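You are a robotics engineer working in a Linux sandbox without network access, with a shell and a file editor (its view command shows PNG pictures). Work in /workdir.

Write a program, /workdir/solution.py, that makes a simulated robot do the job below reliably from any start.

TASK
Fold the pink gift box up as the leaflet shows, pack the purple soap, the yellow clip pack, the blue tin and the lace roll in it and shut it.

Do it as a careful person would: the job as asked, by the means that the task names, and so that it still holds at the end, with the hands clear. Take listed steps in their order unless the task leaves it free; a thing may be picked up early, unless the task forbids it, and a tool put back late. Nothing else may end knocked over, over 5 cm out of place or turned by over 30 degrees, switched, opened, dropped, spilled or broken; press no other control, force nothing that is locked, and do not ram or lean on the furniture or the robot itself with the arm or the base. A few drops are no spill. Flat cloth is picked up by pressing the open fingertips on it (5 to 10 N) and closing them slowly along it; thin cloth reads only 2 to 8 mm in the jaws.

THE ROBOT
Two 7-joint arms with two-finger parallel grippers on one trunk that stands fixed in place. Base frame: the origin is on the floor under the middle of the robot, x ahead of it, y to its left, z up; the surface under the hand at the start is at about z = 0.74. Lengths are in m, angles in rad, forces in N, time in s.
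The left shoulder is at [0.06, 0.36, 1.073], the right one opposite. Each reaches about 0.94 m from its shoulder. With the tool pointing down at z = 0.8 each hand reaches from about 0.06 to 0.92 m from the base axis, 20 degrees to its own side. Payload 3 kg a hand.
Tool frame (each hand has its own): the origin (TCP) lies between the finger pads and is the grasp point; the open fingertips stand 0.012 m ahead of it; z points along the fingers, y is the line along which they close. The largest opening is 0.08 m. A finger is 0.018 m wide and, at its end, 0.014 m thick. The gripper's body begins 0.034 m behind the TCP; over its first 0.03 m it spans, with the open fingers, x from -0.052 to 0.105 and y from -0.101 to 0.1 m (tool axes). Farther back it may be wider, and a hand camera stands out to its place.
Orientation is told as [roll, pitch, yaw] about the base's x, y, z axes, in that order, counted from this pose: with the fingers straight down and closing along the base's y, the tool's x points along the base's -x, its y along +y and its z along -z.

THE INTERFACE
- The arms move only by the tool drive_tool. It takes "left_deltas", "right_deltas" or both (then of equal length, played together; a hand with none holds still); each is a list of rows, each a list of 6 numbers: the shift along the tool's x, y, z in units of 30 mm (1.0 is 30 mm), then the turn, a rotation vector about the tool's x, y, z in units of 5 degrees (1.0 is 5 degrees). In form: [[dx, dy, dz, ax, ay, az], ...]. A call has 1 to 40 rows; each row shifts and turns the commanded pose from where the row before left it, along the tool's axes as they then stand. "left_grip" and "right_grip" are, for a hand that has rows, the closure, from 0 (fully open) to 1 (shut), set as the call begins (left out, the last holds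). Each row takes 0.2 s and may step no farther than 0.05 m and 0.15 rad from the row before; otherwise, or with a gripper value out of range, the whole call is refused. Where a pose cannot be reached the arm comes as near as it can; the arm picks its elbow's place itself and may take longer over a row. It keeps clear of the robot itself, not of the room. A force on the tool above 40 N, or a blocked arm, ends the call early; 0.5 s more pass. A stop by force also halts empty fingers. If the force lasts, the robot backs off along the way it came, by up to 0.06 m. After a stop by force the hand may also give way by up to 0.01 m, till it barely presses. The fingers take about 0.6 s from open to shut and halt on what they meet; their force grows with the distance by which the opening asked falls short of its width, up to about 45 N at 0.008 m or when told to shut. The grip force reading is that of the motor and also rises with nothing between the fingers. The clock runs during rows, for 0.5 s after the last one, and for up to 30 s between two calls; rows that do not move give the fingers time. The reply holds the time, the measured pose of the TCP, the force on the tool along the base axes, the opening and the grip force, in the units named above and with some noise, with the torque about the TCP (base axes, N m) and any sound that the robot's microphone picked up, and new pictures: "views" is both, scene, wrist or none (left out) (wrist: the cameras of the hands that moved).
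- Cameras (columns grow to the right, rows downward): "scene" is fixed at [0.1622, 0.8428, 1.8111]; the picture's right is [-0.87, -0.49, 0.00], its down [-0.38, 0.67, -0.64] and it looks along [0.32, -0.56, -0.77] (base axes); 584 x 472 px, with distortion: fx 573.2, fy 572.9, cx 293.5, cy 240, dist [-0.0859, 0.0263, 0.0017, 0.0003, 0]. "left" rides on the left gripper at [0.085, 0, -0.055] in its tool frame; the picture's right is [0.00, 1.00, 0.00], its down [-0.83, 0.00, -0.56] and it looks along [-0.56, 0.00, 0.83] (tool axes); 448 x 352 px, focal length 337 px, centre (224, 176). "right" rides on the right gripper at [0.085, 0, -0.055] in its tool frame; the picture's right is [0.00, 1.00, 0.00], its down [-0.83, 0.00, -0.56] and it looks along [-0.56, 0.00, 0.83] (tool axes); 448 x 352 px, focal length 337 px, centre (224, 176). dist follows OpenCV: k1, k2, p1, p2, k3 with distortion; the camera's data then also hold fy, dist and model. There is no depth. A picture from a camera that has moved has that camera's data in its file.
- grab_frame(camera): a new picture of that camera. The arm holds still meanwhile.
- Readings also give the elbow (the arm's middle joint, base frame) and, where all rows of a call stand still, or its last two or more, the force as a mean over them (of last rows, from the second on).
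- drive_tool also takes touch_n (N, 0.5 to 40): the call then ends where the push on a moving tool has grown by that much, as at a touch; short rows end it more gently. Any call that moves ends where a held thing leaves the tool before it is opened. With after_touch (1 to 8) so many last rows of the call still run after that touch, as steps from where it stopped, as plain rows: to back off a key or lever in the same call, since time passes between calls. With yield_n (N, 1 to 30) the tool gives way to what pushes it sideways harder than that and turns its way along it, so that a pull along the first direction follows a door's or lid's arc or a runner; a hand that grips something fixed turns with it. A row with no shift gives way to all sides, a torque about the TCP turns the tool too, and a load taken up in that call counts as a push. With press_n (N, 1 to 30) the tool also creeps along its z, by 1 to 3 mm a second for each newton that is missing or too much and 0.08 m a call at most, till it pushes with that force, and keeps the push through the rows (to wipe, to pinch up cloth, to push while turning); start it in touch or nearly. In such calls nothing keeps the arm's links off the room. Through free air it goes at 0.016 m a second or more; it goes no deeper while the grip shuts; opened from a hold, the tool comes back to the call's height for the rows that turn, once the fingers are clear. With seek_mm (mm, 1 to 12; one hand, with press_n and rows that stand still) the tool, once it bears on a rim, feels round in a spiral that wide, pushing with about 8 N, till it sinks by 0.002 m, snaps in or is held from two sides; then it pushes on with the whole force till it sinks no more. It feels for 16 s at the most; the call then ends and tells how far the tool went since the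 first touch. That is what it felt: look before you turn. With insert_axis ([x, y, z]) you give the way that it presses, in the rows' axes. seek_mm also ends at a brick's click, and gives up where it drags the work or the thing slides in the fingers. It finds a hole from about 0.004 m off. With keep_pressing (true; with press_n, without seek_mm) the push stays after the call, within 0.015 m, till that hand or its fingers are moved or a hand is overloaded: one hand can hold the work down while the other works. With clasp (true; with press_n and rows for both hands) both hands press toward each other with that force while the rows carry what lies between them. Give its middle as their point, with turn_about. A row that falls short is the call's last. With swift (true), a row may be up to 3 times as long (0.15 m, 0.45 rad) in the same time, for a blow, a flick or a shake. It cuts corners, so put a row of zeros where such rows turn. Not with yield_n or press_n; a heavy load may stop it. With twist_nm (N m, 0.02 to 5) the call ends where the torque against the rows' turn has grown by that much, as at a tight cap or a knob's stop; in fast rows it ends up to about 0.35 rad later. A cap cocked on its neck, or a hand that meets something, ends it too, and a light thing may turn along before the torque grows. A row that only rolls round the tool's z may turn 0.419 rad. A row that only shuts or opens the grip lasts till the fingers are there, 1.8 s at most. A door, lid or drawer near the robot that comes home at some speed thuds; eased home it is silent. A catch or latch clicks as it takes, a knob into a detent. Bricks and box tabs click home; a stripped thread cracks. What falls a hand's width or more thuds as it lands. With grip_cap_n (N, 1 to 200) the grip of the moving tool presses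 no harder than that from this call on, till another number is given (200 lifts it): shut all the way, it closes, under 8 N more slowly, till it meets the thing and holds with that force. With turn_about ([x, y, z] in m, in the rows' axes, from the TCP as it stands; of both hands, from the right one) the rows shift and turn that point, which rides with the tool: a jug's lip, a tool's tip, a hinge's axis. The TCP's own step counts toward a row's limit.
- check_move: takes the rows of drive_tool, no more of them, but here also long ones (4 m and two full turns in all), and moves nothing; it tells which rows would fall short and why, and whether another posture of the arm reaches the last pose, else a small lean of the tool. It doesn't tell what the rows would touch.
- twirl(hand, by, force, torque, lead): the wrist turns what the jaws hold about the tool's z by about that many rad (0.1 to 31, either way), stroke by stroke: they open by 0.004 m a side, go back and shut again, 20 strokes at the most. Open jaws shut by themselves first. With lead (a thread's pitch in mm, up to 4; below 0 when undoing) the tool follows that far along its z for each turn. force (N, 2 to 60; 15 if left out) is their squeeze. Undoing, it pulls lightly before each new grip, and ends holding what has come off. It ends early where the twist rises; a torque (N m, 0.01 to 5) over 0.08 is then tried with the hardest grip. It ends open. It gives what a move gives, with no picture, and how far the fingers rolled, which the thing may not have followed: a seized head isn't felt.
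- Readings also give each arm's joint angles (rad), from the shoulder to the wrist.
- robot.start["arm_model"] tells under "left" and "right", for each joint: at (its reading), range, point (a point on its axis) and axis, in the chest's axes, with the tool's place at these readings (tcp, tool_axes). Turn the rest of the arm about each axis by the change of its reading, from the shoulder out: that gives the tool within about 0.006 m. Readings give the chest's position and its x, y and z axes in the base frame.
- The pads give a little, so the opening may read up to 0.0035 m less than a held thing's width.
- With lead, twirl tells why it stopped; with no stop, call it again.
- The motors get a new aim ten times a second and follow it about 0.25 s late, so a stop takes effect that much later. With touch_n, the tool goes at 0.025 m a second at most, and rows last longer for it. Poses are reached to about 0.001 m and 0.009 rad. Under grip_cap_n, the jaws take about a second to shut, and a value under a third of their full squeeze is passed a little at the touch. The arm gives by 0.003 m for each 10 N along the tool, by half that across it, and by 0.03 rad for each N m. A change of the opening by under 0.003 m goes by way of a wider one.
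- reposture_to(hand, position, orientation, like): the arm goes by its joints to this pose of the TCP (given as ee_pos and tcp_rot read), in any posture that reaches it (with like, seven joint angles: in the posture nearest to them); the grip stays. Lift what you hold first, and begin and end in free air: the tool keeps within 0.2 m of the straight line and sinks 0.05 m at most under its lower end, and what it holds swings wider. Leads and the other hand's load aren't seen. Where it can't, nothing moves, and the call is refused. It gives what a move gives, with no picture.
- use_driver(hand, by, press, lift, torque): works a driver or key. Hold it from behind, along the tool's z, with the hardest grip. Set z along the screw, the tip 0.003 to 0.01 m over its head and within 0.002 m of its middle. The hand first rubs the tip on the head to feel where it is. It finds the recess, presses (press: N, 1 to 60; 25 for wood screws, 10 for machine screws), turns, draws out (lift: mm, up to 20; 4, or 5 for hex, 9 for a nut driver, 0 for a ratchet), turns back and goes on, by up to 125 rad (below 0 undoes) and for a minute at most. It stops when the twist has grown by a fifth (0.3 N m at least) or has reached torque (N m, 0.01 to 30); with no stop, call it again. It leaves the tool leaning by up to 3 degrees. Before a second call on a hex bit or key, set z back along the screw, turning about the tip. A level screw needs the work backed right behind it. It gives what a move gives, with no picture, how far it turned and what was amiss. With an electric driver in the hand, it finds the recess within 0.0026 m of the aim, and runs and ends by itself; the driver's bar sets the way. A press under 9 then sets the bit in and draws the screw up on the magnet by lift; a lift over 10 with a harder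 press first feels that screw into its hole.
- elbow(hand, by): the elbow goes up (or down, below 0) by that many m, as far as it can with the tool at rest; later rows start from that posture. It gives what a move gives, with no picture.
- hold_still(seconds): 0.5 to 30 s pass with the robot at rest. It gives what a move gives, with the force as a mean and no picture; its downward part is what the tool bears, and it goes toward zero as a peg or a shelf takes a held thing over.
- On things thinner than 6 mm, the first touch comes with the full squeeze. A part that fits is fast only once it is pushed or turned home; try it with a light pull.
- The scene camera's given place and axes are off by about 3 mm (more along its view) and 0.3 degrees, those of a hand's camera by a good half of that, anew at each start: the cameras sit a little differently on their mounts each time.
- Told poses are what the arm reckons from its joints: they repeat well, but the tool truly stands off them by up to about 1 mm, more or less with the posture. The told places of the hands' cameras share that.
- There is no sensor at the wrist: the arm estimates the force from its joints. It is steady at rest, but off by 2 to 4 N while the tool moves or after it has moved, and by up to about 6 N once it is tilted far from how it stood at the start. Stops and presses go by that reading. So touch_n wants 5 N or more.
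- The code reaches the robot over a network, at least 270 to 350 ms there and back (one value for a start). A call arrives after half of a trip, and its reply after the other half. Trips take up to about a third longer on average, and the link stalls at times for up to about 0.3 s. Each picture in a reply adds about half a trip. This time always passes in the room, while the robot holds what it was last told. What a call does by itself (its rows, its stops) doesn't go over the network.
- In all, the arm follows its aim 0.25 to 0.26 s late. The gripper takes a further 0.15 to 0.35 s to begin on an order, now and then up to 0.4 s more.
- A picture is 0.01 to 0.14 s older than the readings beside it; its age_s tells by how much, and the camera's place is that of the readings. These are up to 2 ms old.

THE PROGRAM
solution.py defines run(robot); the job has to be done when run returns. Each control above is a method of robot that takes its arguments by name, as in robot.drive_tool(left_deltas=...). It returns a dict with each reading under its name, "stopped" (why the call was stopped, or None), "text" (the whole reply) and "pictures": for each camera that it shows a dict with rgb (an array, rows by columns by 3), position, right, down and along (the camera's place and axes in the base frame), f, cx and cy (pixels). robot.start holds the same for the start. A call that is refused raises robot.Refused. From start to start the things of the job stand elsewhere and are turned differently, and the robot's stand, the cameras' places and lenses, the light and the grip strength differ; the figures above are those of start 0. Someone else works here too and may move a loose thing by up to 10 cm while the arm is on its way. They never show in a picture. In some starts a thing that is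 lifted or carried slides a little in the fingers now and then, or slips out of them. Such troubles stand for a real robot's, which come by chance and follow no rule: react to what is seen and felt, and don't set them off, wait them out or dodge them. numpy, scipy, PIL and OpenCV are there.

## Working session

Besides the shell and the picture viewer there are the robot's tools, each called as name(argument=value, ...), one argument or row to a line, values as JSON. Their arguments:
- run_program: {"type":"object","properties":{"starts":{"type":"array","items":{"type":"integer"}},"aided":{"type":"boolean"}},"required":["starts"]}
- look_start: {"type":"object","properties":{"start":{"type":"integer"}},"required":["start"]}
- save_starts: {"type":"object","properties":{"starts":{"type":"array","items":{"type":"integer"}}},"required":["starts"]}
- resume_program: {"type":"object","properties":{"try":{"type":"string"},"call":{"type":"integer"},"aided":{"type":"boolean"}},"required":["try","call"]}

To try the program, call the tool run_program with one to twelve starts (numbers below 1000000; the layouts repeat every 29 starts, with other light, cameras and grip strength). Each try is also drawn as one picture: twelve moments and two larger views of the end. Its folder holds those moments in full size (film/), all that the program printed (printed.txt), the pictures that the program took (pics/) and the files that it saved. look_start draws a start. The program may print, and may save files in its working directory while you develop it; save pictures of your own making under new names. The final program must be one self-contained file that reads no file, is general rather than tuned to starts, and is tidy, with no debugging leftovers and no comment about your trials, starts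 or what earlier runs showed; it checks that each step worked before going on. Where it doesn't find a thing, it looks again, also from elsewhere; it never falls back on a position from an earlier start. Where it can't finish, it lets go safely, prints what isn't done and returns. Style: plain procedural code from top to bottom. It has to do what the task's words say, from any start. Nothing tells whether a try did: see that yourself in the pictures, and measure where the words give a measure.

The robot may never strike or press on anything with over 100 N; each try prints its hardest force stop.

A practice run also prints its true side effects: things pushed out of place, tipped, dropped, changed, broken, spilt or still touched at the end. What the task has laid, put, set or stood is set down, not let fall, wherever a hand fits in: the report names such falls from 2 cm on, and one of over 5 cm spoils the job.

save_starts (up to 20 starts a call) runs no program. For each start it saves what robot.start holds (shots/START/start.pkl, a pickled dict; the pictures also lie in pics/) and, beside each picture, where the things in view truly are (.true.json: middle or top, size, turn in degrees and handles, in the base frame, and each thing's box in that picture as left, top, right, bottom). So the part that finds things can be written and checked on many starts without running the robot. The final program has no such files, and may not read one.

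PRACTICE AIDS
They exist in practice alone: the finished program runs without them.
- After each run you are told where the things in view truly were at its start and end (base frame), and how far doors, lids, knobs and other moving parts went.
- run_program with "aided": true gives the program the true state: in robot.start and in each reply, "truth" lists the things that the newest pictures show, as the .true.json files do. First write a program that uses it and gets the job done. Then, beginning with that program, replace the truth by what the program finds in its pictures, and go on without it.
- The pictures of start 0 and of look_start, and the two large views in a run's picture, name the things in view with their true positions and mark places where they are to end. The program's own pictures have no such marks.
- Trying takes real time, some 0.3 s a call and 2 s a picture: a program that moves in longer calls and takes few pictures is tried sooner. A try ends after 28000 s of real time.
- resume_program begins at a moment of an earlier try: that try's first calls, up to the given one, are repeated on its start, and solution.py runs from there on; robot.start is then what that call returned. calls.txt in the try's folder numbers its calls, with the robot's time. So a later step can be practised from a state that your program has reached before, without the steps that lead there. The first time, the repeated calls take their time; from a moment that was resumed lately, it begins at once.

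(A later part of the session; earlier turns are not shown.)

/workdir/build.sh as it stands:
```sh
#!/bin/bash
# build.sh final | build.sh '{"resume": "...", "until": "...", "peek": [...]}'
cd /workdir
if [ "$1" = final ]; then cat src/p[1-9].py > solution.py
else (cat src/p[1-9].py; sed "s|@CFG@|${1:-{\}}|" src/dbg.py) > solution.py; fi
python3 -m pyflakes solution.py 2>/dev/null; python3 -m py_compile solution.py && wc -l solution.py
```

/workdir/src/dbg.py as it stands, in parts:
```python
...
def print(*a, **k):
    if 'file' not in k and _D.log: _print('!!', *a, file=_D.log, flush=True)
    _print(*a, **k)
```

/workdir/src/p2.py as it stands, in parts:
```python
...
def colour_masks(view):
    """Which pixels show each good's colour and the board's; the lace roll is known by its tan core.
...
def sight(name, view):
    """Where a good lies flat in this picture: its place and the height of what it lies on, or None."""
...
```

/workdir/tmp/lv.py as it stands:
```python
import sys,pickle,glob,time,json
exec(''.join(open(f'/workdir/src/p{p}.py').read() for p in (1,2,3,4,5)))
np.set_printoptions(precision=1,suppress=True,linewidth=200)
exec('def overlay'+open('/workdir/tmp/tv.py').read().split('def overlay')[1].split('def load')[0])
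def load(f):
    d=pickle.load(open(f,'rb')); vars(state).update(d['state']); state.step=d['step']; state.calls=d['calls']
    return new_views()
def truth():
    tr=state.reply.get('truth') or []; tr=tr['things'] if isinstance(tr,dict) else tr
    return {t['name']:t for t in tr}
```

```bash
cd /workdir && cat src/p2.py
```

```text
# ---------------------------------------------------------------- the card

CARD = 3.0
NAME_OF = {1: "right", -1: "left"}


def rectangle(u0, u1, v0, v1):
    return [(u0, v0), (u1, v0), (u1, v1), (u0, v1)]


def describe_panels():
    """For each panel: its parent, a point of its crease, the way it runs from there, its outline."""
    panels = {
        "base": (None, None, None, rectangle(-91.5, 91.5, -66.6, 66.6)),
        "front wall": ("base", (0, -66.7), (0, -1), rectangle(-93, 93, -115.7, -66.7)),
        "wall top": ("front wall", (0, -115.7), (0, -1), rectangle(-89, 89, -122.2, -115.7)),
        "inner wall": ("wall top", (0, -122.2), (0, -1), [
            (86.5, -169), (89, -122.2), (-89, -122.2), (-86.5, -169), (-67, -169), (-67, -172),
            (-33, -172), (-33, -169), (33, -169), (33, -172), (67, -172), (67, -169)]),
        "back wall": ("base", (0, 66.6), (0, 1), rectangle(-91.5, 91.5, 66.6, 115.5)),
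        "lid": ("back wall", (0, 115.5), (0, 1), rectangle(-88.2, 88.2, 115.5, 238.4)),
        "flap": ("lid", (0, 238.4), (0, 1), [(-82, 238.4), (82, 238.4), (71, 280), (-71, 280)]),
    }
    for s, name in NAME_OF.items():
        def placed(outline):
            return [(s * u, v) for u, v in outline[::s]]
        side = name + " side"
        panels[side] = ("base", (s * 91.5, 0), (s, 0), placed(rectangle(91.5, 141, -64, 64)))
        panels[name + " front ear"] = (side, (0, -63), (0, -1), placed(
            [(95, -123), (128, -123), (139, -102), (139, -63), (95, -63)]))
        panels[name + " back ear"] = (side, (0, 63), (0, 1), placed(
            [(95, 63), (139, 63), (139, 100), (128, 120), (95, 120)]))
        panels[name + " wing"] = ("lid", (s * 87.5, 0), (s, 0), placed(
            [(87.5, 120.3), (101.5, 127.5), (114.4, 141), (128.2, 167), (128.2, 217), (87.5, 232.3)]))
    return panels


PANELS = describe_panels()


def panel_frames(place, angles):
    """Where each panel is, in the base frame."""
    frames = {}
    for name, (parent, crease, way, _) in PANELS.items():
        if parent is None:
            frames[name] = on_table(place)
        else:
            axis = np.array([way[1], -way[0], 0.0])
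            frames[name] = frames[parent] @ turned_about((*crease, CARD / 2), axis * angles[name])
    return frames


def outline(name, z, spacing=None):
    """A panel's corners at that height, or points along its edges with their outward normals."""
    corners = np.array([(u, v, z) for u, v in PANELS[name][3]], float)
    if spacing is None:
        return corners
    points, normals = [], []
    for a, b in zip(corners, np.roll(corners, -1, 0)):
        length = np.linalg.norm(b - a)
        count = max(1, int(length / spacing))
        points += [a + (b - a) * (k + 0.5) / count for k in range(count)]
        normals += [np.cross(b - a, (0, 0, 1)) / length] * count
    return np.array(points), np.array(normals)


EDGE_POINTS = {(name, z): outline(name, z, 4.0) for name in PANELS for z in (0.0, CARD)}


# ---------------------------------------------------------------- pictures

HAND_BLOCKS = [((-22, 22), (-103, 103), (-110, -32)), ((-54, 107), (-22, 22), (-97, -43)),
               ((-75, 75), (-90, 90), (-330, -105))]
LOAD_BLOCK = ((-38, 38), (-38, 38), (-2, 23))


def block_corners(block):
    return np.array([(x, y, z) for x in block[0] for y in block[1] for z in block[2]], float)


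def camera(view, mount=None):
    mount = state.mount[view.hand] if mount is None else mount
    return view.told @ frame(mount[:3], mount[3:])


def pixels(view, points, eye=None):
    eye = camera(view) if eye is None else eye
    seen = (points - eye[:3, 3]) @ eye[:3, :3]
    return view.focal * seen[..., :2] / np.maximum(seen[..., 2:], 5) + view.centre


def on_plane(view, spots, z):
    """Where the rays through these pixels meet the level plane z over the table."""
    eye = camera(view)
    rays = np.insert((spots - view.centre) / view.focal, 2, 1, axis=-1) @ eye[:3, :3].T
    return eye[:3, 3] + rays * (TABLE_Z + z - eye[2, 3]) / np.minimum(rays[..., 2:], -0.01)


def fill(image, spots, value):
    cv2.fillPoly(image, [np.round(np.clip(spots, -4000, 4000) * 16).astype(np.int32)], value, shift=4)


def sample(image, spots):
    """The image's values at these pixels, 0 outside it."""
    return cv2.remap(image, spots.astype(np.float32), None, cv2.INTER_LINEAR, borderValue=0)


def make_view(hand, picture):
    """A hand camera's picture with its geometry, its colours and the part the hands leave free."""
    told = frame(np.array(picture["position"]) * 1000)
    told[:3, :3] = np.column_stack([picture["right"], picture["down"], picture["along"]])
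    view = SimpleNamespace(hand=hand, told=told, focal=picture["f"],
                           centre=np.array([picture["cx"], picture["cy"]]) - 0.5)
    rgb = cv2.GaussianBlur(picture["rgb"].astype(np.float32), (0, 0), 0.6)
    if hand not in state.white:
        state.white[hand] = table_colour(rgb)
    view.rgb = rgb / state.white[hand]
    red, green, blue = np.moveaxis(view.rgb, 2, 0)
    view.tint = red + 0.7 * blue - 1.7 * green
    view.pink = np.clip(((view.tint - 3) / (green + 10) - 0.08) / 0.2, 0, 1) * (blue < 1.1 * red + 2)
    view.free = np.ones(red.shape, np.uint8)
    for owner in HANDS:
        gap = opening(owner) / 2
        blocks = [((-12, 10), (s * (gap - 3), s * (gap + 27)), (-45, 13)) for s in (-1, 1)]
        blocks += [LOAD_BLOCK] * state.pinching[owner]
        for block in blocks + (HAND_BLOCKS if owner != hand else []):
            corners = apply(tool_pose(owner), block_corners(block))
            if ((corners - told[:3, 3]) @ told[:3, 2]).min() > 5:
                fill(view.free, cv2.convexHull(pixels(view, corners).astype(np.float32))[:, 0], 0)
    grid = np.stack(np.meshgrid(np.arange(red.shape[1]), np.arange(red.shape[0])), -1)
    view.rays = np.insert((grid - view.centre) / view.focal, 2, 1, axis=-1).astype(np.float32)
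    view.ground = on_plane(view, grid, 0)
    return view


def table_colour(rgb):
    """The commonest hue among a picture's bright pixels, as factors on red, green and blue."""
    bright = rgb[rgb[..., 1] > 0.6 * np.percentile(rgb[..., 1], 90)] + 1
    hues = np.log(bright / bright[:, 1:2])
    counts, reds, blues = np.histogram2d(hues[:, 0], hues[:, 2], 50, [(-0.3, 0.3)] * 2)
    i, j = np.unravel_index(cv2.GaussianBlur(counts, (0, 0), 1.5).argmax(), counts.shape)
    near = np.abs(hues - (reds[i], 0, blues[j])).max(1) < 0.06
    return np.exp(np.median(hues[near], 0)).astype(np.float32)


def new_views():
    return [make_view(hand, picture) for hand, picture in state.reply["pictures"].items() if hand in HANDS]


MAP_CORNER, MAP_CELL = (100, -560), 4.0


def plan_grid(cell):
    """Points that cover the table, rows along x and columns along y."""
    xs, ys = np.arange(MAP_CORNER[0], 1000, cell), np.arange(MAP_CORNER[1], 800, cell)
    return np.stack(np.meshgrid(xs, ys, indexing="ij"), -1)


def from_above(view, image, grid, z=0.0):
    points = np.concatenate([grid, np.full(grid.shape[:2] + (1,), TABLE_Z + z)], -1)
    return sample(image.astype(np.float32), pixels(view, points))


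def plain_background(view):
    """The pixels behind which there is only the table, so that pink there is the box."""
    x, y = view.ground[..., 0], view.ground[..., 1]
    return (x > state.edge + 3) & (x < state.edge + TABLE_DEPTH + 10) & (y > -340) & (y < 750)


# ---------------------------------------------------------------- finding the box

BACKGROUND, CUT_EDGE = -1, -2


def draw(view, place, angles):
    """For each pixel the number of the panel whose pink face shows there, and each panel's face."""
    into_camera = np.linalg.inv(camera(view))
    labels = np.full(view.free.shape, BACKGROUND, np.int16)
    nearness = np.zeros(view.free.shape, np.float32)
    shown = {}
    for number, (name, pose) in enumerate(panel_frames(place, angles).items()):
        low, high = (apply(into_camera @ pose, outline(name, z)) for z in (0.0, CARD))
        shown[name] = CARD if (high[0] - low[0]) @ high[0] < 0 else 0.0
        faces = [(number, high), (number, low[::-1])]
        faces += [(CUT_EDGE, np.array([low[k - 1], low[k], high[k], high[k - 1]])) for k in range(len(low))]
        for label, corners in faces:
            (ax, ay, az), (bx, by, bz) = corners[1] - corners[0], corners[2] - corners[1]
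            normal = np.array([ay * bz - az * by, az * bx - ax * bz, ax * by - ay * bx])
            if normal @ corners[0] > -1e-6 or corners[:, 2].max() < 5:
                continue
            spots = view.focal * corners[:, :2] / np.maximum(corners[:, 2:], 5) + view.centre
            left, top = np.maximum(spots.min(0), 0).astype(int)
            right, bottom = np.maximum(spots.max(0) + 2, 0).astype(int)
            window = np.s_[top:bottom, left:right]
            inside = np.zeros(labels[window].shape, np.uint8)
            if inside.size:
                fill(inside, spots - (left, top), 1)
                near = view.rays[window] @ (normal / (normal @ corners[0])).astype(np.float32)
                near *= 1.002 if label >= 0 else 1.0
                front = (inside > 0) & (near > nearness[window])
                nearness[window][front] = near[front]
                labels[window][front] = label
    return labels, shown


def known_pixels(view, labels):
    """The pixels whose colour the drawing can tell."""
    known = (view.free > 0) & (plain_background(view) | (labels != BACKGROUND))
    if state.packing:
        corners = apply(box_frame(), block_corners(((-88, 88), (-58, 66), (3, 30))))
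        inside = np.zeros(labels.shape, np.uint8)
        fill(inside, cv2.convexHull(pixels(view, corners).astype(np.float32))[:, 0], 1)
        known &= (inside == 0) | (labels < 0) | (view.pink > 0.5)
    return known


def agreement(views, place, angles):
    """Pink pixels that the box so drawn explains, less those it wrongly claims."""
    total = 0.0
    for view in views:
        labels = draw(view, place, angles)[0]
        gain = np.where(plain_background(view), 2 * view.pink - 1, view.pink - 1) * view.free
        total += gain[labels >= 0].sum()
    return total


def mismatch(views, sliver=5):
    """The share of the box's picture that disagrees with its drawing, slivers of so many pixels aside."""
    wrong = area = 0
    for view in views:
        labels = draw(view, state.place, state.angles)[0]
        known = known_pixels(view, labels)
        differs = (known & (np.abs((labels >= 0) - view.pink) > 0.7)).astype(np.uint8)
        wrong += cv2.morphologyEx(differs, cv2.MORPH_OPEN, np.ones((sliver, sliver), np.uint8)).sum()
        area += (known & (labels >= 0)).sum()
    return wrong / (area + 3000)


def edge_matches(view, reach):
    """For points on the panels' outlines, the nearby pixel where the pink ends."""
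    labels, shown = draw(view, state.place, state.angles)
    known = known_pixels(view, labels)
    bare = (known & (labels < 0)).astype(np.float32)
    offsets = np.arange(-reach - 2, reach + 2.1, 0.5)
    matches = []
    for number, (name, pose) in enumerate(panel_frames(state.place, state.angles).items()):
        points, outward = EDGE_POINTS[name, shown[name]]
        spots = pixels(view, apply(pose, points))
        along = pixels(view, apply(pose, points + np.cross(outward, (0, 0, 1)))) - spots
        across = pixels(view, apply(pose, points + outward)) - spots
        normals = along[:, ::-1] * (1, -1) / (np.linalg.norm(along, axis=1, keepdims=True) + 1e-9)
        normals *= np.sign((normals * across).sum(1))[:, None]
        line = spots[:, None] + offsets[:, None] * normals[:, None]
        face = (known & (labels == number)).astype(np.float32)
        good = sample(face, (spots - 2 * normals)[:, None])[:, 0] > 0.7
        good &= sample(bare, (spots + 1.5 * normals)[:, None])[:, 0] > 0.5
        good &= sample(view.free.astype(np.float32), line).min(1) > 0.9
        tint, pink = sample(view.tint, line), sample(view.pink, line)
        fall = (tint[:, 2:-6] - tint[:, 6:-2]) / (np.abs(tint[:, :-8]) + 3) * (pink[:, :-8] > 0.5)
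        best = (fall * (1 - 0.3 * np.abs(offsets[4:-4]) / reach))[:, 1:-1].argmax(1) + 1
        before, peak, after = (fall[np.arange(len(best)), best + k] for k in (-1, 0, 1))
        fine = np.clip((before - after) / np.minimum(before - 2 * peak + after, -1e-3) / 2, -1, 1)
        found = spots + (offsets[4:-4][best] + fine / 2)[:, None] * normals
        good &= peak > 0.25
        if good.any():
            matches.append((name, points[good], normals[good], found[good]))
    return matches


def fit(views, loose=(), calibrate=False, reaches=(10, 6, 4, 3), give=20.0):
    """Refine the box's place, the angles named and, if asked, the cameras' mounts."""
    def unpack(values):
        angles = dict(state.angles, **dict(zip(loose, values[3:])))
        mounts = dict(zip(HANDS, values[-12:].reshape(2, 6))) if calibrate else state.mount
        return values[:3], angles, mounts

    def errors(values):
        place, angles, mounts = unpack(values)
        frames = panel_frames(place, angles)
        parts = [np.zeros(0)]
        for view, found in zip(views, matches):
            eye = camera(view, mounts[view.hand])
            parts += [((pixels(view, apply(frames[name], points), eye) - spots) * normals).sum(1)
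                      for name, points, normals, spots in found]
        return np.concatenate(parts)

    values = np.array([*state.place, *(state.angles[name] for name in loose)], float)
    prior, doubt = values.copy(), [give, give, give / 2] + [3] * len(loose)
    if calibrate:
        values = np.concatenate([values] + [state.mount[hand] for hand in HANDS])
        prior = np.append(prior, np.zeros(12))
        doubt += [0.4, 0.4, 0.4, 0.04, 0.04, 0.04] * 2
    stiffness = 1 / np.array(doubt) ** 2
    for reach in reaches:
        matches = [edge_matches(view, reach) for view in views]
        now = errors(values)
        slopes = np.column_stack([(errors(values + 0.05 * one) - now) / 0.05 for one in np.eye(len(values))])
        change = np.zeros(len(values))
        for scale in (reach, reach / 2, reach / 4, reach / 4):
            weights = 1 / (1 + ((now + slopes @ change) / scale) ** 2) ** 2
            change = np.linalg.solve(slopes.T * weights @ slopes + np.diag(stiffness),
                                     stiffness * (prior - values) - slopes.T * weights @ now)
        values = values + change
        values[3:3 + len(loose)] = np.maximum(values[3:3 + len(loose)], -1)
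        state.place, state.angles, state.mount = unpack(values)


def search(views, yaws, half=95):
    """Put the box where its shadow from each camera best covers the pink, among these yaws."""
    grid = plan_grid(MAP_CELL)
    gains = [from_above(view, np.where(plain_background(view), 2 * view.pink - 1, view.pink - 1) * view.free, grid)
             for view in views]
    best = -np.inf
    for yaw in yaws:
        frames = panel_frames((*state.place[:2], yaw), state.angles)
        score = 0
        for view, gain in zip(views, gains):
            eye, shadow = camera(view)[:3, 3], np.zeros((2 * half + 1,) * 2, np.float32)
            for name, pose in frames.items():
                rays = apply(pose, outline(name, CARD / 2)) - eye
                ground = eye + rays * (TABLE_Z - eye[2]) / np.minimum(rays[:, 2:], -20)
                fill(shadow, (ground[:, 1::-1] - state.place[1::-1]) / MAP_CELL + half, 1)
            score = score + cv2.filter2D(gain, -1, shadow, borderType=cv2.BORDER_CONSTANT)
        if score.max() > best:
            best, place = score.max(), (*grid[np.unravel_index(score.argmax(), score.shape)], yaw)
    state.place = np.array(place, float)


def scan(views, choices):
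    """Take the set of angles, among these and the present ones, that agrees best with the pictures."""
    options = [state.angles] + [dict(state.angles, **choice) for choice in choices]
    state.angles = max(options, key=lambda angles: agreement(views, state.place, angles))


def find_table_edge(views):
    """The x at which the dark floor gives way to the table."""
    grid = plan_grid(2.0)
    rise, count = 0, 0
    for view in views:
        light = from_above(view, np.log(view.rgb[..., 1] + 15), grid)
        free = from_above(view, view.free, grid) > 0.9
        both = free[6:] & free[:-6]
        rise = rise + (np.clip(light[6:] - light[:-6], -0.6, 0.6) * both).sum(1)
        count = count + both.sum(1)
    rise = cv2.GaussianBlur(rise / (count + 60), (0, 0), 2.0).ravel()
    return grid[3 + rise[:230].argmax(), 0, 0]


# ---------------------------------------------------------------- finding the goods

def good_kind(size, across, drop, slot, zone):
    """Its size, the size that the jaws span, where it is set down, where it is pushed and the room it may take."""
    return SimpleNamespace(size=size, round=size[0] == size[1], across=across, drop=drop, slot=slot, zone=zone)


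GOODS = {"yellow clip pack": good_kind((40, 70, 17), 40, (33, 6), (59, 6), ((31, -46), (85, 62))),
         "lace roll": good_kind((48, 48, 18), 48, (-32, 27), (-56, 32), ((-85, 1), (-24, 64))),
         "blue tin": good_kind((48, 48, 18), 48, (-32, -22), (-56, -17), ((-85, -47), (-24, 64))),
         "purple soap": good_kind((44, 66, 18), 66, (4, 8), (4, 8), ((-85, -46), (85, 62)))}
BOARD_TOP = 8.0
CORE_RADIUS = 5.5


def circle(radius, z, count=24):
    angles = np.arange(count) * 360 / count
    return np.column_stack([radius * cos(angles), radius * sin(angles), np.full(count, z)])


def good_rim(name, z, inset=0):
    width, length, _ = GOODS[name].size
    if GOODS[name].round:
        return circle(width / 2 - inset, z)
    return block_corners(((inset - width / 2, width / 2 - inset), (inset - length / 2, length / 2 - inset), (z,)))


def colour_masks(view):
    """Which pixels show each good's colour and the board's; the lace roll is known by its tan core.

    Glare makes a colour paler, but leaves its hue.
    """
    hue, saturation, value = np.moveaxis(cv2.cvtColor(view.rgb, cv2.COLOR_RGB2HSV), 2, 0)

    def coloured(low, high, least):
        return (hue > low) & (hue < high) & (saturation > least + 3 / (value + 1))

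    return {"purple soap": coloured(245, 290, 0.12), "blue tin": coloured(205, 242, 0.12),
            "yellow clip pack": coloured(41, 70, 0.16) | coloured(28, 70, 0.58),
            "lace roll": coloured(12, 50, 0.12), "board": coloured(22, 50, 0.18), "white": ~coloured(-1, 361, 0.13)}


def share(view, mask, points):
    """The share of these points that the mask covers in the picture."""
    return sample(mask.astype(np.float32), pixels(view, points)[None]).mean()


def in_box(spot):
    """A spot of the table in the box frame, and whether it is between the walls."""
    u, v, _ = apply(np.linalg.inv(box_frame()), (*spot[:2], TABLE_Z))
    return np.array([u, v]), abs(u) < 90 and abs(v) < 64


def fit_good(name, view, hull, level):
    """The place (x, y, yaw) of a good whose top, and maybe its sides, span this hull, and the misfit."""
    height = level + GOODS[name].size[2]
    if name == "lace roll":
        top = solid = circle(CORE_RADIUS, height)
    else:
        top = good_rim(name, height - 0.5, 0.8)
        solid = np.vstack([top, good_rim(name, level + 1, 0.8)])
    ways = circle(1, 0)[:, :2].T
    seen = (hull @ ways).max(0) + 0.5

    def errors(place):
        least, most = ((pixels(view, apply(on_table(place), points)) @ ways).max(0) for points in (top, solid))
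        return seen - np.clip(seen, least, most)

    spot = on_plane(view, (hull.min(0) + hull.max(0)) / 2, height)
    best = min((least_squares(errors, (*spot[:2], yaw), loss="soft_l1", max_nfev=15) for yaw in (1, 61, 121)),
               key=lambda result: result.cost)
    return best.x, np.sqrt((best.fun ** 2).mean()) * np.linalg.norm(spot - camera(view)[:3, 3]) / view.focal


def sight(name, view):
    """Where a good lies flat in this picture: its place and the height of what it lies on, or None."""
    masks, height = colour_masks(view), GOODS[name].size[2]
    mask = cv2.morphologyEx((masks[name] & (view.rgb.max(2) > 20)).astype(np.uint8), cv2.MORPH_OPEN, np.ones((3, 3)))
    count, parts = cv2.connectedComponents(cv2.dilate(mask, np.ones((5, 5) if name == "lace roll" else (11, 11))))
    clear = cv2.erode(view.free, np.ones((3, 3)), borderValue=0) > 0
    found = []
    for number in range(1, count):
        blob = (parts == number) & (mask > 0)
        if blob.sum() < 30 or not clear[blob].all():
            continue
        hull = cv2.convexHull(np.argwhere(blob)[:, ::-1].astype(np.float32))[:, 0]
        spot = on_plane(view, (hull.min(0) + hull.max(0)) / 2, height + 4)
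        if not state.edge < spot[0] < state.edge + TABLE_DEPTH + 10:
            continue
        pale = masks["white"] & (view.rgb[..., 2] > 1.3 * np.median(view.rgb[..., 2][blob]))
        if name == "lace roll" and share(view, pale, spot + circle(15, 0)) < 0.85:
            continue
        on_board = share(view, masks["board"], spot + circle(38, -height)) > 0.25
        level = CARD if in_box(spot)[1] else BOARD_TOP * on_board
        place, misfit = fit_good(name, view, hull, level)
        if misfit < 2.0:
            found.append((misfit, SimpleNamespace(place=place, level=level)))
    return min(found, key=lambda one: one[0])[1] if found else None


def map_obstacles(views):
    """Note how far each spot of the table is from the board and the goods; False if none is seen."""
    grid = plan_grid(MAP_CELL)
    taken = np.zeros(grid.shape[:2], np.uint8)
    for view in views:
        masks = [mask for name, mask in colour_masks(view).items() if name not in ("lace roll", "white")]
        coloured = np.any(masks, 0) & (view.rgb.max(2) > 45) & (view.free > 0)
        taken |= from_above(view, coloured, grid, 10) > 0.5
    taken &= (grid[..., 0] > state.edge) & (grid[..., 0] < state.edge + TABLE_DEPTH + 10)
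    taken = cv2.morphologyEx(taken, cv2.MORPH_OPEN, np.ones((3, 3), np.uint8))
    parts = cv2.findContours(taken, cv2.RETR_EXTERNAL, cv2.CHAIN_APPROX_SIMPLE)[0]
    for part in parts:
        cv2.fillConvexPoly(taken, cv2.convexHull(part), 1)
    if taken.sum() * MAP_CELL ** 2 < 20000:
        return False
    state.board = grid[taken > 0].mean(0)
    state.room = MAP_CELL * (cv2.distanceTransform(1 - taken, cv2.DIST_L2, 5)
                             - cv2.distanceTransform(taken, cv2.DIST_L2, 5))
    return True
```

```bash
cd /workdir && ls runs/080_start24/ck_* | tr '\n' ' '; tail -n 12 runs/080_start24/log.txt | cut -c1-220; tail -n 3 runs/080_start24/calls.txt | cut -c1-200; cat tmp/plan.py; cat tmp/gap.py
```

```text
runs/080_start24/ck_0.pkl runs/080_start24/ck_110.pkl runs/080_start24/ck_145.pkl runs/080_start24/ck_167.pkl runs/080_start24/ck_189.pkl runs/080_start24/ck_199.pkl runs/080_start24/ck_211.pkl runs/080_start24/ck_233.pkl runs/080_start24/ck_245.pkl runs/080_start24/ck_246.pkl runs/080_start24/ck_25.pkl runs/080_start24/ck_3.pkl runs/080_start24/ck_35.pkl runs/080_start24/ck_56.pkl runs/080_start24/ck_68.pkl runs/080_start24/ck_83.pkl runs/080_start24/ck_95.pkl 237 t=655 l[-99.8 218.4  79.8] F[ 0 -1  0] o60 r[ 91.6 -66.6  80.6] F[1 3 2] o40
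238 t=657 l[-98.7 187.2  21.9] F[-2 -1  0] o60 r[ 91.2 -30.1  28.2] F[0 1 1] o40
239 t=659 l[-86.7 186.1  21.9] F[ 1 -3  1] o3/31 r[ 90.6 -29.3  28. ] F[0 4 2] o3/31
240 t=666 l[-87.7  46.4 121.3] F[-3  0  3] o3/31
241 t=674 l[-87.8  45.8 120.8] F[-4 -1  3] o3/31 r[ 92.2 -30.9  28.1] F[ 2 -2  1] o3/31
242 t=678 l[-87.6 131.  103.1] F[-3  0  1] o3/31
243 t=680 l[-99.5 131.2 102.8] F[-2  0  1] o60 r[ 91.4 -29.8  28. ] F[1 0 0] o34
244 t=681 l[-99.5 109.1 164.6] F[-2  0  0] o60 r[ 91.7 -66.1  79.6] F[2 2 1] o34
245 t=686 l[-130.1  173.7  218.3] F[ 0 -1  2] o79 r[130.1 -44.6 219.3] F[ 1 -1  1] o80
  look v31 c245 t=686 at[475,140,-50] mm=0.000 err[0.5,0.2,0.1] BW=42/42
246 CHECK 1.2s 11 every row is in reach
yellow clip pack (call 246, real 904)
244 681.0 s drive_tool
245 685.8 s drive_tool
246 686.8 s check_move
import sys,pickle,glob,time,json
exec(''.join(open(f'/workdir/src/{p}.py').read() for p in ('p1','p2','p3','p4','p5')))
sys.path.insert(0,'/workdir/tmp'); from lay import truth
np.set_printoptions(precision=0,suppress=True,linewidth=200)
EDGE={0:300,1:300,2:300,3:250,4:250,5:400,6:250,7:400,8:250,9:350,10:300,11:300,12:250,13:350,14:300,15:350,16:300,17:350,18:300,19:250,20:250,21:350,22:400,23:350,24:350,25:300,26:300,27:300,28:250}
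def setup(i):
    T=truth(i); b=T['pink gift box']; state.place=np.array([b['centre'][0]*1000,b['centre'][1]*1000,b['yaw']]); state.edge=EDGE[i]
    state.angles={n:0. for n in PANELS}; state.tried={}
    g=[T[n] for n in ('purple soap','yellow clip pack','blue tin','lace roll') if n in T]
    if 'board of goods' in T: c=np.array(T['board of goods']['centre'][:2])*1000; y=T['board of goods']['yaw']
    else: c=np.mean([t['centre'][:2] for t in g],0)*1000; y=g[0]['yaw']
    grid=plan_grid(MAP_CELL); q=(grid-c)@on_table((0,0,y))[:2,:2]; taken=((np.abs(q[...,0])<88)&(np.abs(q[...,1])<98)).astype(np.uint8)
    state.room=MAP_CELL*(cv2.distanceTransform(1-taken,cv2.DIST_L2,5)-cv2.distanceTransform(taken,cv2.DIST_L2,5)); state.board=c
log=[]
def perform(moves,**k): pass
def drive(*a,**k): pass
def look(*a): pass
def rehearse(*a): return True
_carry=carry_to
def carry_to(t):
    state.place=np.array(t,float); log.append(f'[{t[0]-state.edge:.0f},{t[1]:.0f},{t[2]:.0f}]')
def crease(panel,ways,later,expected,good):
    choose_way([ways]+later); log.append(f"{''.join(w[0] for w in panel.split())}:{troubles_at(state.place[None],ways).min()+box_trouble(box_frame()[None])[0]:.0f}"); state.angles[panel]=expected
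def lock_front_wall():
    ways=front_wall_ways(curl_front_wall)
    crease('front wall',ways,[],90,0); state.angles.update({'wall top':80,'inner wall':99})
if __name__=='__main__':
  for i in (map(int,sys.argv[1:]) if sys.argv[1:] else range(29)):
    setup(i); state.creased=[]; log=[]; state.margin=14; t=time.time(); fold_box()
    state.margin=54; crease('p',packing_ways(),[shutting_ways()],0,0); T=truth(i)
    state.lying={n:SimpleNamespace(place=np.array([*np.array(T[n]['centre'][:2])*1000,T[n]['yaw']]),level=8) for n in GOODS if n in T}
    for n in list(state.lying):
        w=min(80,GOODS[n].across+18); h,g,y=best_grip(n,state.lying[n],w); state.room,keep=state.room*0+999,state.room
        log.append(f"{h[0]}{hand_trouble(h,g[None,None])[0]:.0f}/{clash([g],w,n):.0f}"); state.room=keep; del state.lying[n]
    state.margin=0; crease('s',shutting_ways(),[],0,0)
    print(i,state.edge,' '.join(log),f'{time.time()-t:.0f}s')
exec(open('/workdir/tmp/lv.py').read())
def ways_for(n):
    w=n.split(); s={'right':1,'left':-1}.get(w[0])
    if n.endswith('side'): return side_ways(s,True)
    if n.endswith('ear'): return ear_ways(s,1 if w[1]=='back' else -1)
    if n.endswith('wing'): return wing_ways(s)
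    return {'front wall':lambda:front_wall_ways(curl_front_wall),'flap':flap_ways,'back wall':back_wall_ways,'shut':shutting_ways}.get(n,lambda:[])()
R={}
for run in sys.argv[1:]:
  for f in sorted(glob.glob(run+'/v*.pkl')):
    d=pickle.load(open(f,'rb')); vars(state).update(d['state']); B=box_frame()
    for k,m in enumerate(ways_for(d['step'])):
        if len(m[0].paths)==2 and all(np.abs(B@m[0].paths[h][0]-state.aim[h]).max()<0.5 for h in HANDS):
            sh=snapshots(m); P={h:B@np.array([x[h] for x in sh]) for h in HANDS}; g=arms_gap(P)
            R.setdefault(' '.join(d['step'].split()[-1 if d['step'].endswith(('ear','wing','side')) else -2:]),[]).append((round(g.min()),run[6:].replace('_start','/'),int(g.argmin())))
for n,l in R.items(): l.sort(); print(n,len(l),'median',l[len(l)//2][0],l[:7])
```

```bash
cd /workdir && ./build.sh '{"resume":"/workdir/runs/080_start24/ck_246.pkl"}'
```

```text
1879 solution.py
```

resume_program(
  try="080_start24",
  call=246,
  aided=true,
)

```text
start 24: the program ran to its end; ended at 1118 s after 141 calls; force stops 1, the hardest at 40 N; side effects: none; picture: runs/083_start24/film.png
truly, at the start (base frame, m): pink gift box middle [0.532, 0.219, 0.741], turned 179.0 degrees; purple soap middle [0.727, -0.292, 0.757], turned 165.0 degrees; pink gift box inside top [0.532, 0.217, 0.743], turned 179.0 degrees; yellow clip pack middle [0.646, -0.271, 0.756], turned 165.0 degrees; blue tin middle [0.669, -0.183, 0.757], turned 165.0 degrees; lace roll middle [0.75, -0.204, 0.757], turned 165.0 degrees; pink gift box back wall middle [0.53, 0.128, 0.741], turned to -0.0 degrees (shut 90.0, open 0.0); pink gift box right side middle [0.416, 0.222, 0.741], turned to 0.0 degrees (shut 90.0, open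 0.0); pink gift box right back ear middle [0.414, 0.131, 0.741], turned to 0.0 degrees (shut 90.0, open 0.0); pink gift box front wall middle [0.534, 0.31, 0.741], turned to -0.0 degrees (shut 90.0, open 0.0); pink gift box right front ear middle [0.418, 0.314, 0.741], turned to -0.0 degrees (shut 90.0, open 0.0); pink gift box wall top middle [0.534, 0.338, 0.741], turned to -0.0 degrees (shut 90.0, open 0.0); pink gift box left side middle [0.648, 0.217, 0.741], turned to 0.0 degrees (shut 90.0, open 0.0); pink gift box lid middle [0.528, 0.042, 0.741], turned to -0.0 degrees (shut 90.0, open 0.0); pink gift box left back ear middle [0.646, 0.126, 0.741], turned to 0.0 degrees (shut 90.0, open 0.0); pink gift box right lid wing middle [0.423, 0.041, 0.741], turned to 0.0 degrees (shut 90.0, open 0.0)
truly, at the end (base frame, m): pink gift box middle [0.484, 0.086, 0.741], turned -71.0 degrees; pink gift box left lid wing middle [0.458, 0.17, 0.771], turned to 87.8 degrees (shut 90.0, open 0.0); pink gift box right lid wing middle [0.514, 0.003, 0.771], turned to 87.9 degrees (shut 90.0, open 0.0); pink gift box left side middle [0.454, 0.173, 0.766], turned to 89.3 degrees (shut 90.0, open 0.0); pink gift box right side middle [0.513, -0.001, 0.766], turned to 90.0 degrees (shut 90.0, open 0.0); pink gift box left back ear middle [0.523, 0.167, 0.766], turned to 89.9 degrees (shut 90.0, open 0.0); pink gift box right front ear middle [0.443, 0.006, 0.766], turned to 89.6 degrees (shut 90.0, open 0.0); pink gift box wall top middle [0.423, 0.065, 0.791], turned to 82.8 degrees (shut 90.0, open 0.0); pink gift box lid middle [0.488, 0.087, 0.789], turned to 91.1 degrees (shut 90.0, open 0.0); pink gift box back wall middle [0.547, 0.107, 0.766], turned to 90.4 degrees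 (shut 90.0, open 0.0); pink gift box lid flap middle [0.434, 0.069, 0.768], turned to 101.5 degrees (shut 90.0, open 0.0); pink gift box inner wall middle [0.427, 0.067, 0.767], turned to 96.3 degrees (shut 90.0, open 0.0); pink gift box front wall middle [0.42, 0.064, 0.766], turned to 89.5 degrees (shut 90.0, open 0.0); board of goods middle [0.697, -0.24, 0.744], turned 165.0 degrees
truly, parts that move: pink gift box back wall turns from 90 (shut) to 0 (open) degrees: -0 at the start, -0.7 to 90.5 on the way, 90.4 at the end; pink gift box right side turns from 90 (shut) to 0 (open) degrees: 0 at the start, 0 to 135.7 on the way, 90 at the end; pink gift box right back ear turns from 90 (shut) to 0 (open) degrees: 0 at the start, -2.6 to 150.3 on the way, 89.9 at the end; pink gift box front wall turns from 90 (shut) to 0 (open) degrees: -0 at the start, -0.1 to 90.6 on the way, 89.5 at the end; pink gift box right front ear turns from 90 (shut) to 0 (open) degrees: -0 at the start, -2.6 to 152.5 on the way, 89.6 at the end; pink gift box wall top turns from 90 (shut) to 0 (open) degrees: -0 at the start, -0 to 97.8 on the way, 82.8 at the end; pink gift box left side turns from 90 (shut) to 0 (open) degrees: 0 at the start, 0 to 134.7 on the way, 89.3 at the end; pink gift box lid turns from 90 (shut) to 0 (open) degrees: -0 at the start, -0.1 to 91.1 on the way, 91.1 at the end
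purple soap: stopped in row 10 (right hand): the held thing left the tool; the commanded pose is now the measured one
purple soap: it is not where it was
The box is folded, packed and shut.
```

```bash
cd /workdir && cut -c1-200 runs/083_start24/log.txt | grep -n -v "CHECK" | sed -n 50,150p
```

```text
51:   box v43 c293 t=827 at[474,141,-50] mm=0.000 err[0.5,-0.3,0.3]
52:blue tin (call 293, real 745)
53:294 t=832 l[-321.6  241.4  259.8] F[-2 -1  0] o80 r[374.1 -61.  214.8] F[2 0 3] o80
54:  find v44 c294 L8 [ 669.1 -182.7   -0.1] err[0.1 0.3]
55:297 t=841 l[-321.5  240.6  259.8] F[ 0 -1  1] o80 r[372.2 -61.1 120.8] F[ 1 -1  2] o66
56:298 t=843 r[372.9 -61.1  38.6] F[ 0 -2  2] o66
57:299 t=845 r[373.1 -61.1  15.6] F[ 0 -2  2] o66
58:300 t=848 r[373.1 -61.   15.8] F[ 0 -2  1] o46/13
59:301 t=854 l[-321.8  240.5  259.8] F[ 0 -1  2] o80 r[-32.6 -22.3 131.3] F[1 0 0] o46/13
60:302 t=856 r[-32.3 -22.3  68.8] F[1 0 1] o46/14
61:303 t=860 r[-32.4 -21.8  11.7] F[1 0 2] o46/13
62:304 t=861 r[-32.4 -21.8  11.7] F[1 0 3] o54
63:305 t=863 r[-32.2 -21.9  71.1] F[ 0 -1  0] o54
64:306 t=868 l[-32.4 -22.6 214.5] F[1 0 1] o80 r[ 250.7 -244.4  260.6] F[ 1 -1  1] o80
65:  find v47 c306 L3 in[-31.9 -21.1] y-0 err[0.7 0.3]
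66:   box v47 c306 t=868 at[474,141,-50] mm=0.000 err[0.4,-0.5,0.3]
67:309 t=879 l[ 15.5 -20.6 129.5] F[-2 -1  1] o3 r[ 226.8 -224.7  261.2] F[0 1 2] o80
68:310 t=881 l[ 15.9 -21.2  32.6] F[-1 -1  1] o3
69:311 t=883 l[ 15.6 -21.1  11.3] F[-3 -1  0] o3
70:312 t=884 l[  8.6 -21.1  11.2] F[ 0 -1  0] o3
71:313 t=887 l[-16.3 -16.6  11.1] F[ 0 -2  2] o3
72:314 t=888 l[-10.  -16.8  11.1] F[-2 -1  0] o3
73:315 t=890 l[-10.3 -16.2  80.4] F[-2  1  1] o3
74:316 t=897 l[-31.7 -20.9 215.3] F[-1 -2  1] o80 r[ 250.7 -244.8  259.8] F[0 0 0] o80
75:  find v49 c316 L3 in[-56.3 -19.1] y0 err[0.5 0.1]
76:   box v49 c316 t=897 at[474,141,-50] mm=0.000 err[0.5,-0.5,0.3]
77:purple soap (call 316, real 792)
78:317 t=902 l[-322.4  241.7  260. ] F[-1 -2  2] o80 r[493.9 -86.6 214.8] F[0 1 3] o80
79:  find v50 c317 L8 [ 727.8 -292.1  -13.5] err[ 0.8 -0.1]
80:320 t=909 l[-321.9  241.6  260.1] F[-1  0  2] o80 r[493.9 -87.  120.9] F[ 1 -1  0] o80
81:321 t=911 r[494.  -86.1  38.6] F[1 0 1] o80
82:322 t=913 r[493.9 -86.4  16.4] F[1 0 1] o80
83:323 t=916 r[493.9 -86.4  16.5] F[1 0 1] o66/15
84:324 t=919 l[-323.2  241.5  260.1] F[-1 -1  1] o80 r[381.6 -64.9  92.4] F[ 0 -1  1] o37 STOP stopped in row 10 (right hand): the held thing left the tool; the commanded pose is now the measured one
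85:325 t=921 l[-322.2  241.7  260.5] F[-1 -2  2] o80 r[383.2 -64.7  92. ] F[-1 -1  1] o0
86:326 t=925 l[-128.4  174.1  220.2] F[ 0 -1  1] o80 r[131.6 -44.9 219.7] F[ 1 -1  0] o80
87:  look v52 c326 t=925 at[475,141,-50] mm=0.000 err[0.8,-0.3,0.1]
88:!! purple soap: stopped in row 10 (right hand): the held thing left the tool; the commanded pose is now the measured one
89:327 t=930 l[-321.   239.9  259.9] F[ 0 -2  2] o80 r[383.7 -63.5 214.3] F[ 2 -1  2] o80
90:  find v53 c327 L8 [ 715.3 -278.7  -18.9] err[0.3 0.3]
91:330 t=936 l[-322.   239.3  259.8] F[-1 -1  1] o80 r[475.8 -86.3 120.9] F[ 0 -1  0] o80
92:!! purple soap: it is not where it was
93:331 t=938 r[475.7 -86.8 190.2] F[1 1 1] o80
94:332 t=941 l[-322.2  239.3  259.8] F[1 0 0] o80 r[475.6 -86.  215.2] F[ 2 -1  2] o80
95:  find v55 c332 L8 [ 715.4 -278.8  -18.8] err[0.4 0.2]
96:335 t=948 l[-322.2  239.3  259.8] F[ 1 -2  1] o80 r[475.5 -86.  120.7] F[ 1 -1  0] o80
97:336 t=950 r[476.1 -85.8  38.1] F[0 1 2] o80
98:337 t=952 r[476.2 -85.9  16.5] F[ 0 -1  2] o80
99:338 t=955 r[476.2 -85.9  16.5] F[0 0 2] o66/15
100:339 t=961 l[-322.2  239.2  259.8] F[-2 -2  0] o80 r[  3.9   8.1 129.9] F[ 1 -1  0] o66/15
101:340 t=963 r[ 4.8  8.3 68.3] F[0 0 1] o66/15
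102:341 t=967 r[ 4.1  8.  11.2] F[1 0 4] o66/15
103:342 t=968 r[ 3.9  8.  10.2] F[ 1 -1  2] o72
104:343 t=970 r[ 4.3  7.9 70. ] F[ 1 -1  0] o72
105:344 t=975 l[  4.1   7.6 215.2] F[-1 -1 -1] o80 r[ 257.7 -249.7  259.6] F[0 0 0] o80
106:  find v58 c344 L3 in[4.  9.1] y0 err[1.  0.3]
107:   box v58 c344 t=975 at[474,140,-50] mm=0.000 err[0.4,-0.5,0.3]
108:345 t=978 l[  0.1   0.  215.6] F[-1 -1 -1] o80 r[ 259.1 -251.7  259.6] F[1 0 1] o80
109:shut (call 345, real 853)
111:  carry [518. 100. -70.]
112:349 t=990 l[-93.4  -0.1  90.2] F[-1 -2  2] o40 r[ 273.2 -263.   258.7] F[ 2 -1  0] o80
113:350 t=992 l[-92.7   0.3  27.9] F[ 0 -3  1] o40
114:351 t=994 l[-92.1  -0.1  28.2] F[-1 -2  0] o3/30
115:352 t=999 l[-27.3  39.2  28.2] F[-2 -1  0] o3/31
116:353 t=1001 l[-91.9   0.   28.2] F[-2 -1 -1] o30
117:354 t=1002 l[-92.9  -0.3  79.6] F[ 0 -1  0] o30
118:355 t=1008 l[-160.3  122.8  220.4] F[ 0 -2  2] o80 r[159.3   5.2 218.8] F[ 0 -1  1] o80
119:  look v61 c355 t=1008 at[518,99,-70] mm=0.000 err[-0.2,-0.5,-0.2] BW=41 L=1/0 LF=103/103 RW=52/51 LW=53/52
121:359 t=1017 l[-34.6 226.3 200.4] F[ 0 -2  1] o5 r[ -0.1 -56.8  95.7] F[2 3 2] o50
122:360 t=1019 r[ -0.2 -56.9  63.8] F[1 2 3] o50
123:361 t=1021 r[ -0.8 -57.3  57.7] F[ 3  1 12] o50
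124:362 t=1023 l[-35.1 226.5  88.1] F[ 0 -3  4] o5
125:363 t=1030 l[-35.   -4.6 119.7] F[-3  0  3] o5
126:364 t=1039 l[-35.   -4.6 119.4] F[-1 -2  2] o5 r[ -1.  -57.1  57.8] F[ 2  2 11] o50
127:365 t=1041 r[  0.4 -57.2  65.4] F[1 3 0] o50
128:366 t=1042 r[  59.7 -119.9  109.5] F[3 2 0] o50
129:367 t=1044 r[199.3 -80.8 150.4] F[0 0 0] o34
130:368 t=1047 r[101.6 -13.5 104.8] F[1 0 1] o34
131:369 t=1049 l[-35.2  19.4 144. ] F[-3 -6  2] o5
132:370 t=1055 l[-219.9    0.3  181.3] F[ 0 -1  0] o34
133:371 t=1058 l[-101.7  -12.9  106.1] F[ 1 -1  4] o34
134:372 t=1063 l[-85.  -54.   75.2] F[0 0 2] o34 r[ 85.4 -55.2  74.1] F[0 1 2] o34
135:373 t=1069 l[-84.8 -53.9  75.3] F[0 0 2] o34 r[ 85.2 -55.2  74.2] F[1 1 2] o34
136:374 t=1070 l[-90.6 -50.1  86.5] F[-1 -1  1] o34 r[ 90.7 -50.5  85. ] F[ 0  1 -2] o34
137:375 t=1072 l[-117.3  -38.2  122.3] F[ 0 -1  2] o34 r[116.5 -39.2 121.7] F[-1  0  0] o34
138:376 t=1078 l[-159.8   58.4  220.9] F[-1 -1  0] o80 r[159.6 -57.9 220.3] F[0 0 1] o80
139:  look v63 c376 t=1078 at[483,84,-72] mm=0.001 err[0.7,-0.6,0.4] BW=92 L=67/68 LF=105/103 RW=88/88 LW=89/87
141:380 t=1088 l[  0.1 -25.2 150.9] F[-1 -3  1] o4 r[ 331.7 -144.2  260.2] F[1 1 0] o80
142:381 t=1090 l[  0.4 -25.3 115.5] F[-1 -2  1] o4
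143:382 t=1095 l[  0.2 -25.5  50.4] F[-2 -1  4] o4
144:383 t=1104 l[  0.1 -25.4  50.1] F[-2  0  3] o4 r[ 331.6 -144.3  260.3] F[2 1 0] o80
145:384 t=1105 l[ -0.2 -25.5  61.5] F[ 0 -1  0] o4
146:385 t=1107 l[  0.6 -25.   99.9] F[ 1 -1  0] o4
147:386 t=1113 l[  0.5 -24.9  99.6] F[ 0 -1  0] o4 r[ 331.6 -144.3  260.2] F[2 1 1] o80
148:387 t=1118 l[-160.8   53.5  218.9] F[-1 -1  0] o80 r[161.4 -52.1 219.9] F[ 1 -1  2] o80
149:  look v65 c387 t=1118 at[484,85,-72] mm=0.003 err[-0.1,-0.7,-0.7] BW=89/90 L=93/91 LF=105/102 RW=88/88 LW=88/88
150:!! The box is folded, packed and shut.
```

View /workdir/runs/083_start24/film.png

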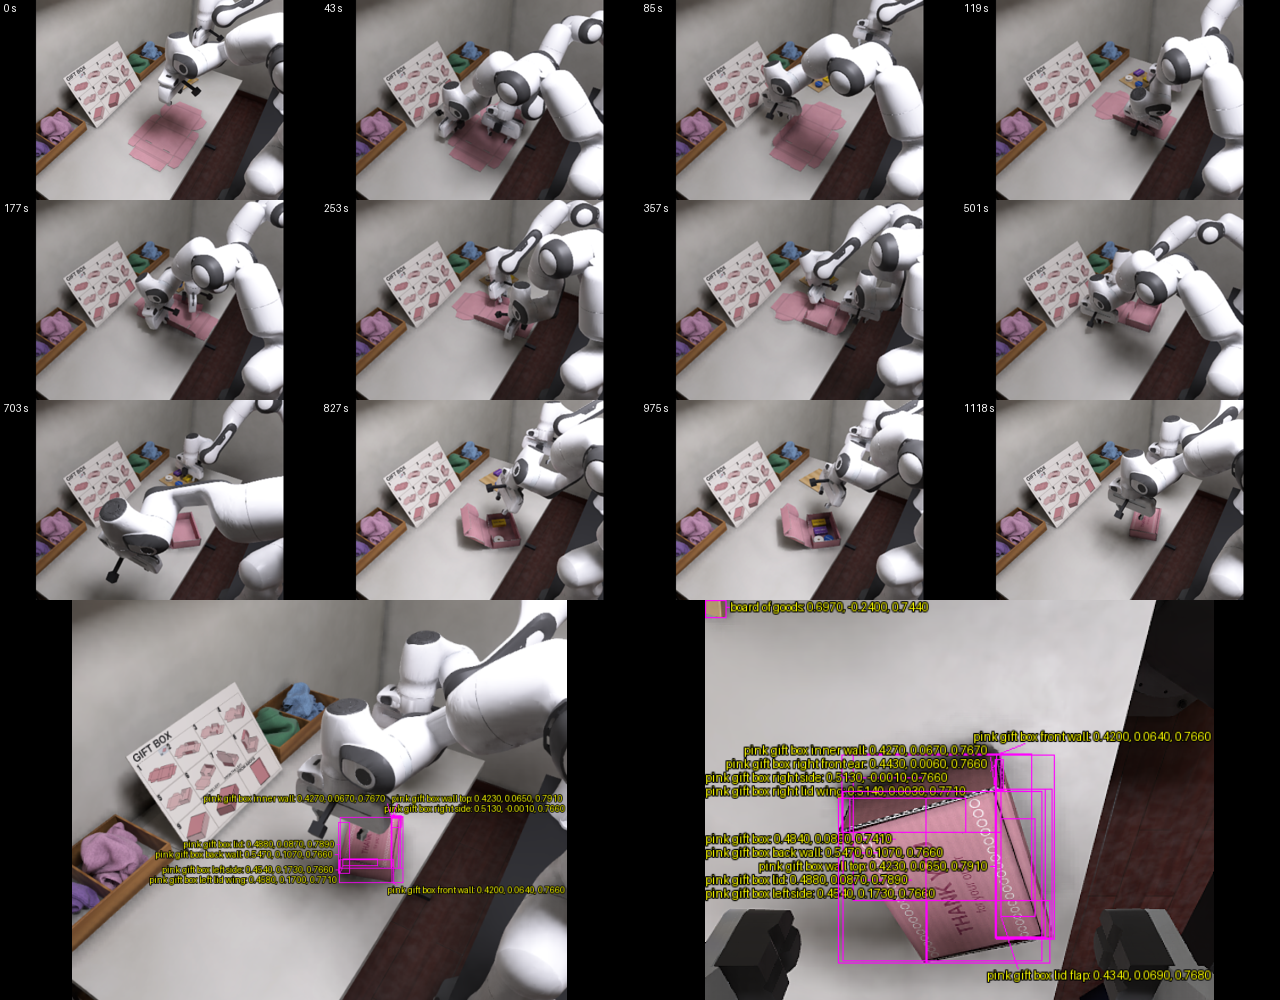

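```bash
cd /workdir && cat tmp/lv.py | head -60; cat tmp/sh.py; cat > tmp/t1.py <<'E'
exec(open('/workdir/tmp/lv.py').read())
views=load('083_start24',54) if 'run' in load.__code__.co_varnames else None
E
sed -n 1,5p tmp/g2.py
```

```text
import sys,pickle,glob,time,json
exec(''.join(open(f'/workdir/src/p{p}.py').read() for p in (1,2,3,4,5)))
np.set_printoptions(precision=1,suppress=True,linewidth=200)
exec('def overlay'+open('/workdir/tmp/tv.py').read().split('def overlay')[1].split('def load')[0])
def load(f):
    d=pickle.load(open(f,'rb')); vars(state).update(d['state']); state.step=d['step']; state.calls=d['calls']
    return new_views()
def truth():
    tr=state.reply.get('truth') or []; tr=tr['things'] if isinstance(tr,dict) else tr
    return {t['name']:t for t in tr}
exec(open('/workdir/tmp/lv.py').read())
ims=[]
for a in sys.argv[1:]:
    f,h=a.split(':'); s,n=f.split('/'); V=load(glob.glob(f'/workdir/runs/{s}/v{int(n):03d}.pkl')[0])
    for v in V:
        if v.hand[0] in h:
            im=overlay(v); labels=draw(v,state.place,state.angles)[0]; known=known_pixels(v,labels)
            d=cv2.morphologyEx((known&(np.abs((labels>=0)-v.pink)>0.7)).astype(np.uint8),cv2.MORPH_OPEN,np.ones((5,5),np.uint8))
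            D=cv2.resize(d,None,fx=2,fy=2,interpolation=cv2.INTER_NEAREST); e=(D!=np.roll(D,2,0))|(D!=np.roll(D,2,1)); im[e]=(255,255,0)
            cv2.putText(im,f'{a} {v.hand} {mismatch([v]):.3f}',(8,30),0,1,(0,255,255),2); ims.append(im)
mont(ims,3 if len(ims)>4 else 2,sc=0.55 if len(ims)>4 else 0.6)
exec(open('/workdir/tmp/lv.py').read())
ims=[]
_fg=fit_good
def fit_good(name,view,hull,level):
    p,m=_fg(name,view,hull,level); print('   fit',p,round(m,2),level,len(hull)); return p,m
```

```bash
cd /workdir && cat > tmp/t1.py <<'E'
exec(open('/workdir/tmp/lv.py').read())
_fg=fit_good
def fit_good(name,view,hull,level):
    p,m=_fg(name,view,hull,level); print('   fit',p,round(m,2),level,len(hull)); return p,m
ims=[]
for n in (53,54,56):
    V=load(f'/workdir/runs/083_start24/v{n:03d}.pkl'); v=[v for v in V if v.hand=='right'][0]
    print(n,sight('purple soap',v))
    im=np.clip(v.rgb,0,255).astype(np.uint8).copy(); m=colour_masks(v)['purple soap']; im2=im.copy(); im2[m]=(0,255,0); im2[v.free==0]//=2
    ims+= [np.vstack([im,im2])]
cv2.imwrite('tmp/m1.png',np.hstack(ims)[...,::-1])
E
python3 tmp/t1.py
```

```text
   fit [ 715.3 -278.7  -18.9] 0.54 8.0 22
53 namespace(place=array([ 715.3, -278.7,  -18.9]), level=np.float64(8.0))
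   fit [ 716.1 -279.1  -18. ] 2.35 8.0 21
54 None
   fit [ 716.3 -278.8  161.8] 2.03 8.0 20
56 None
```

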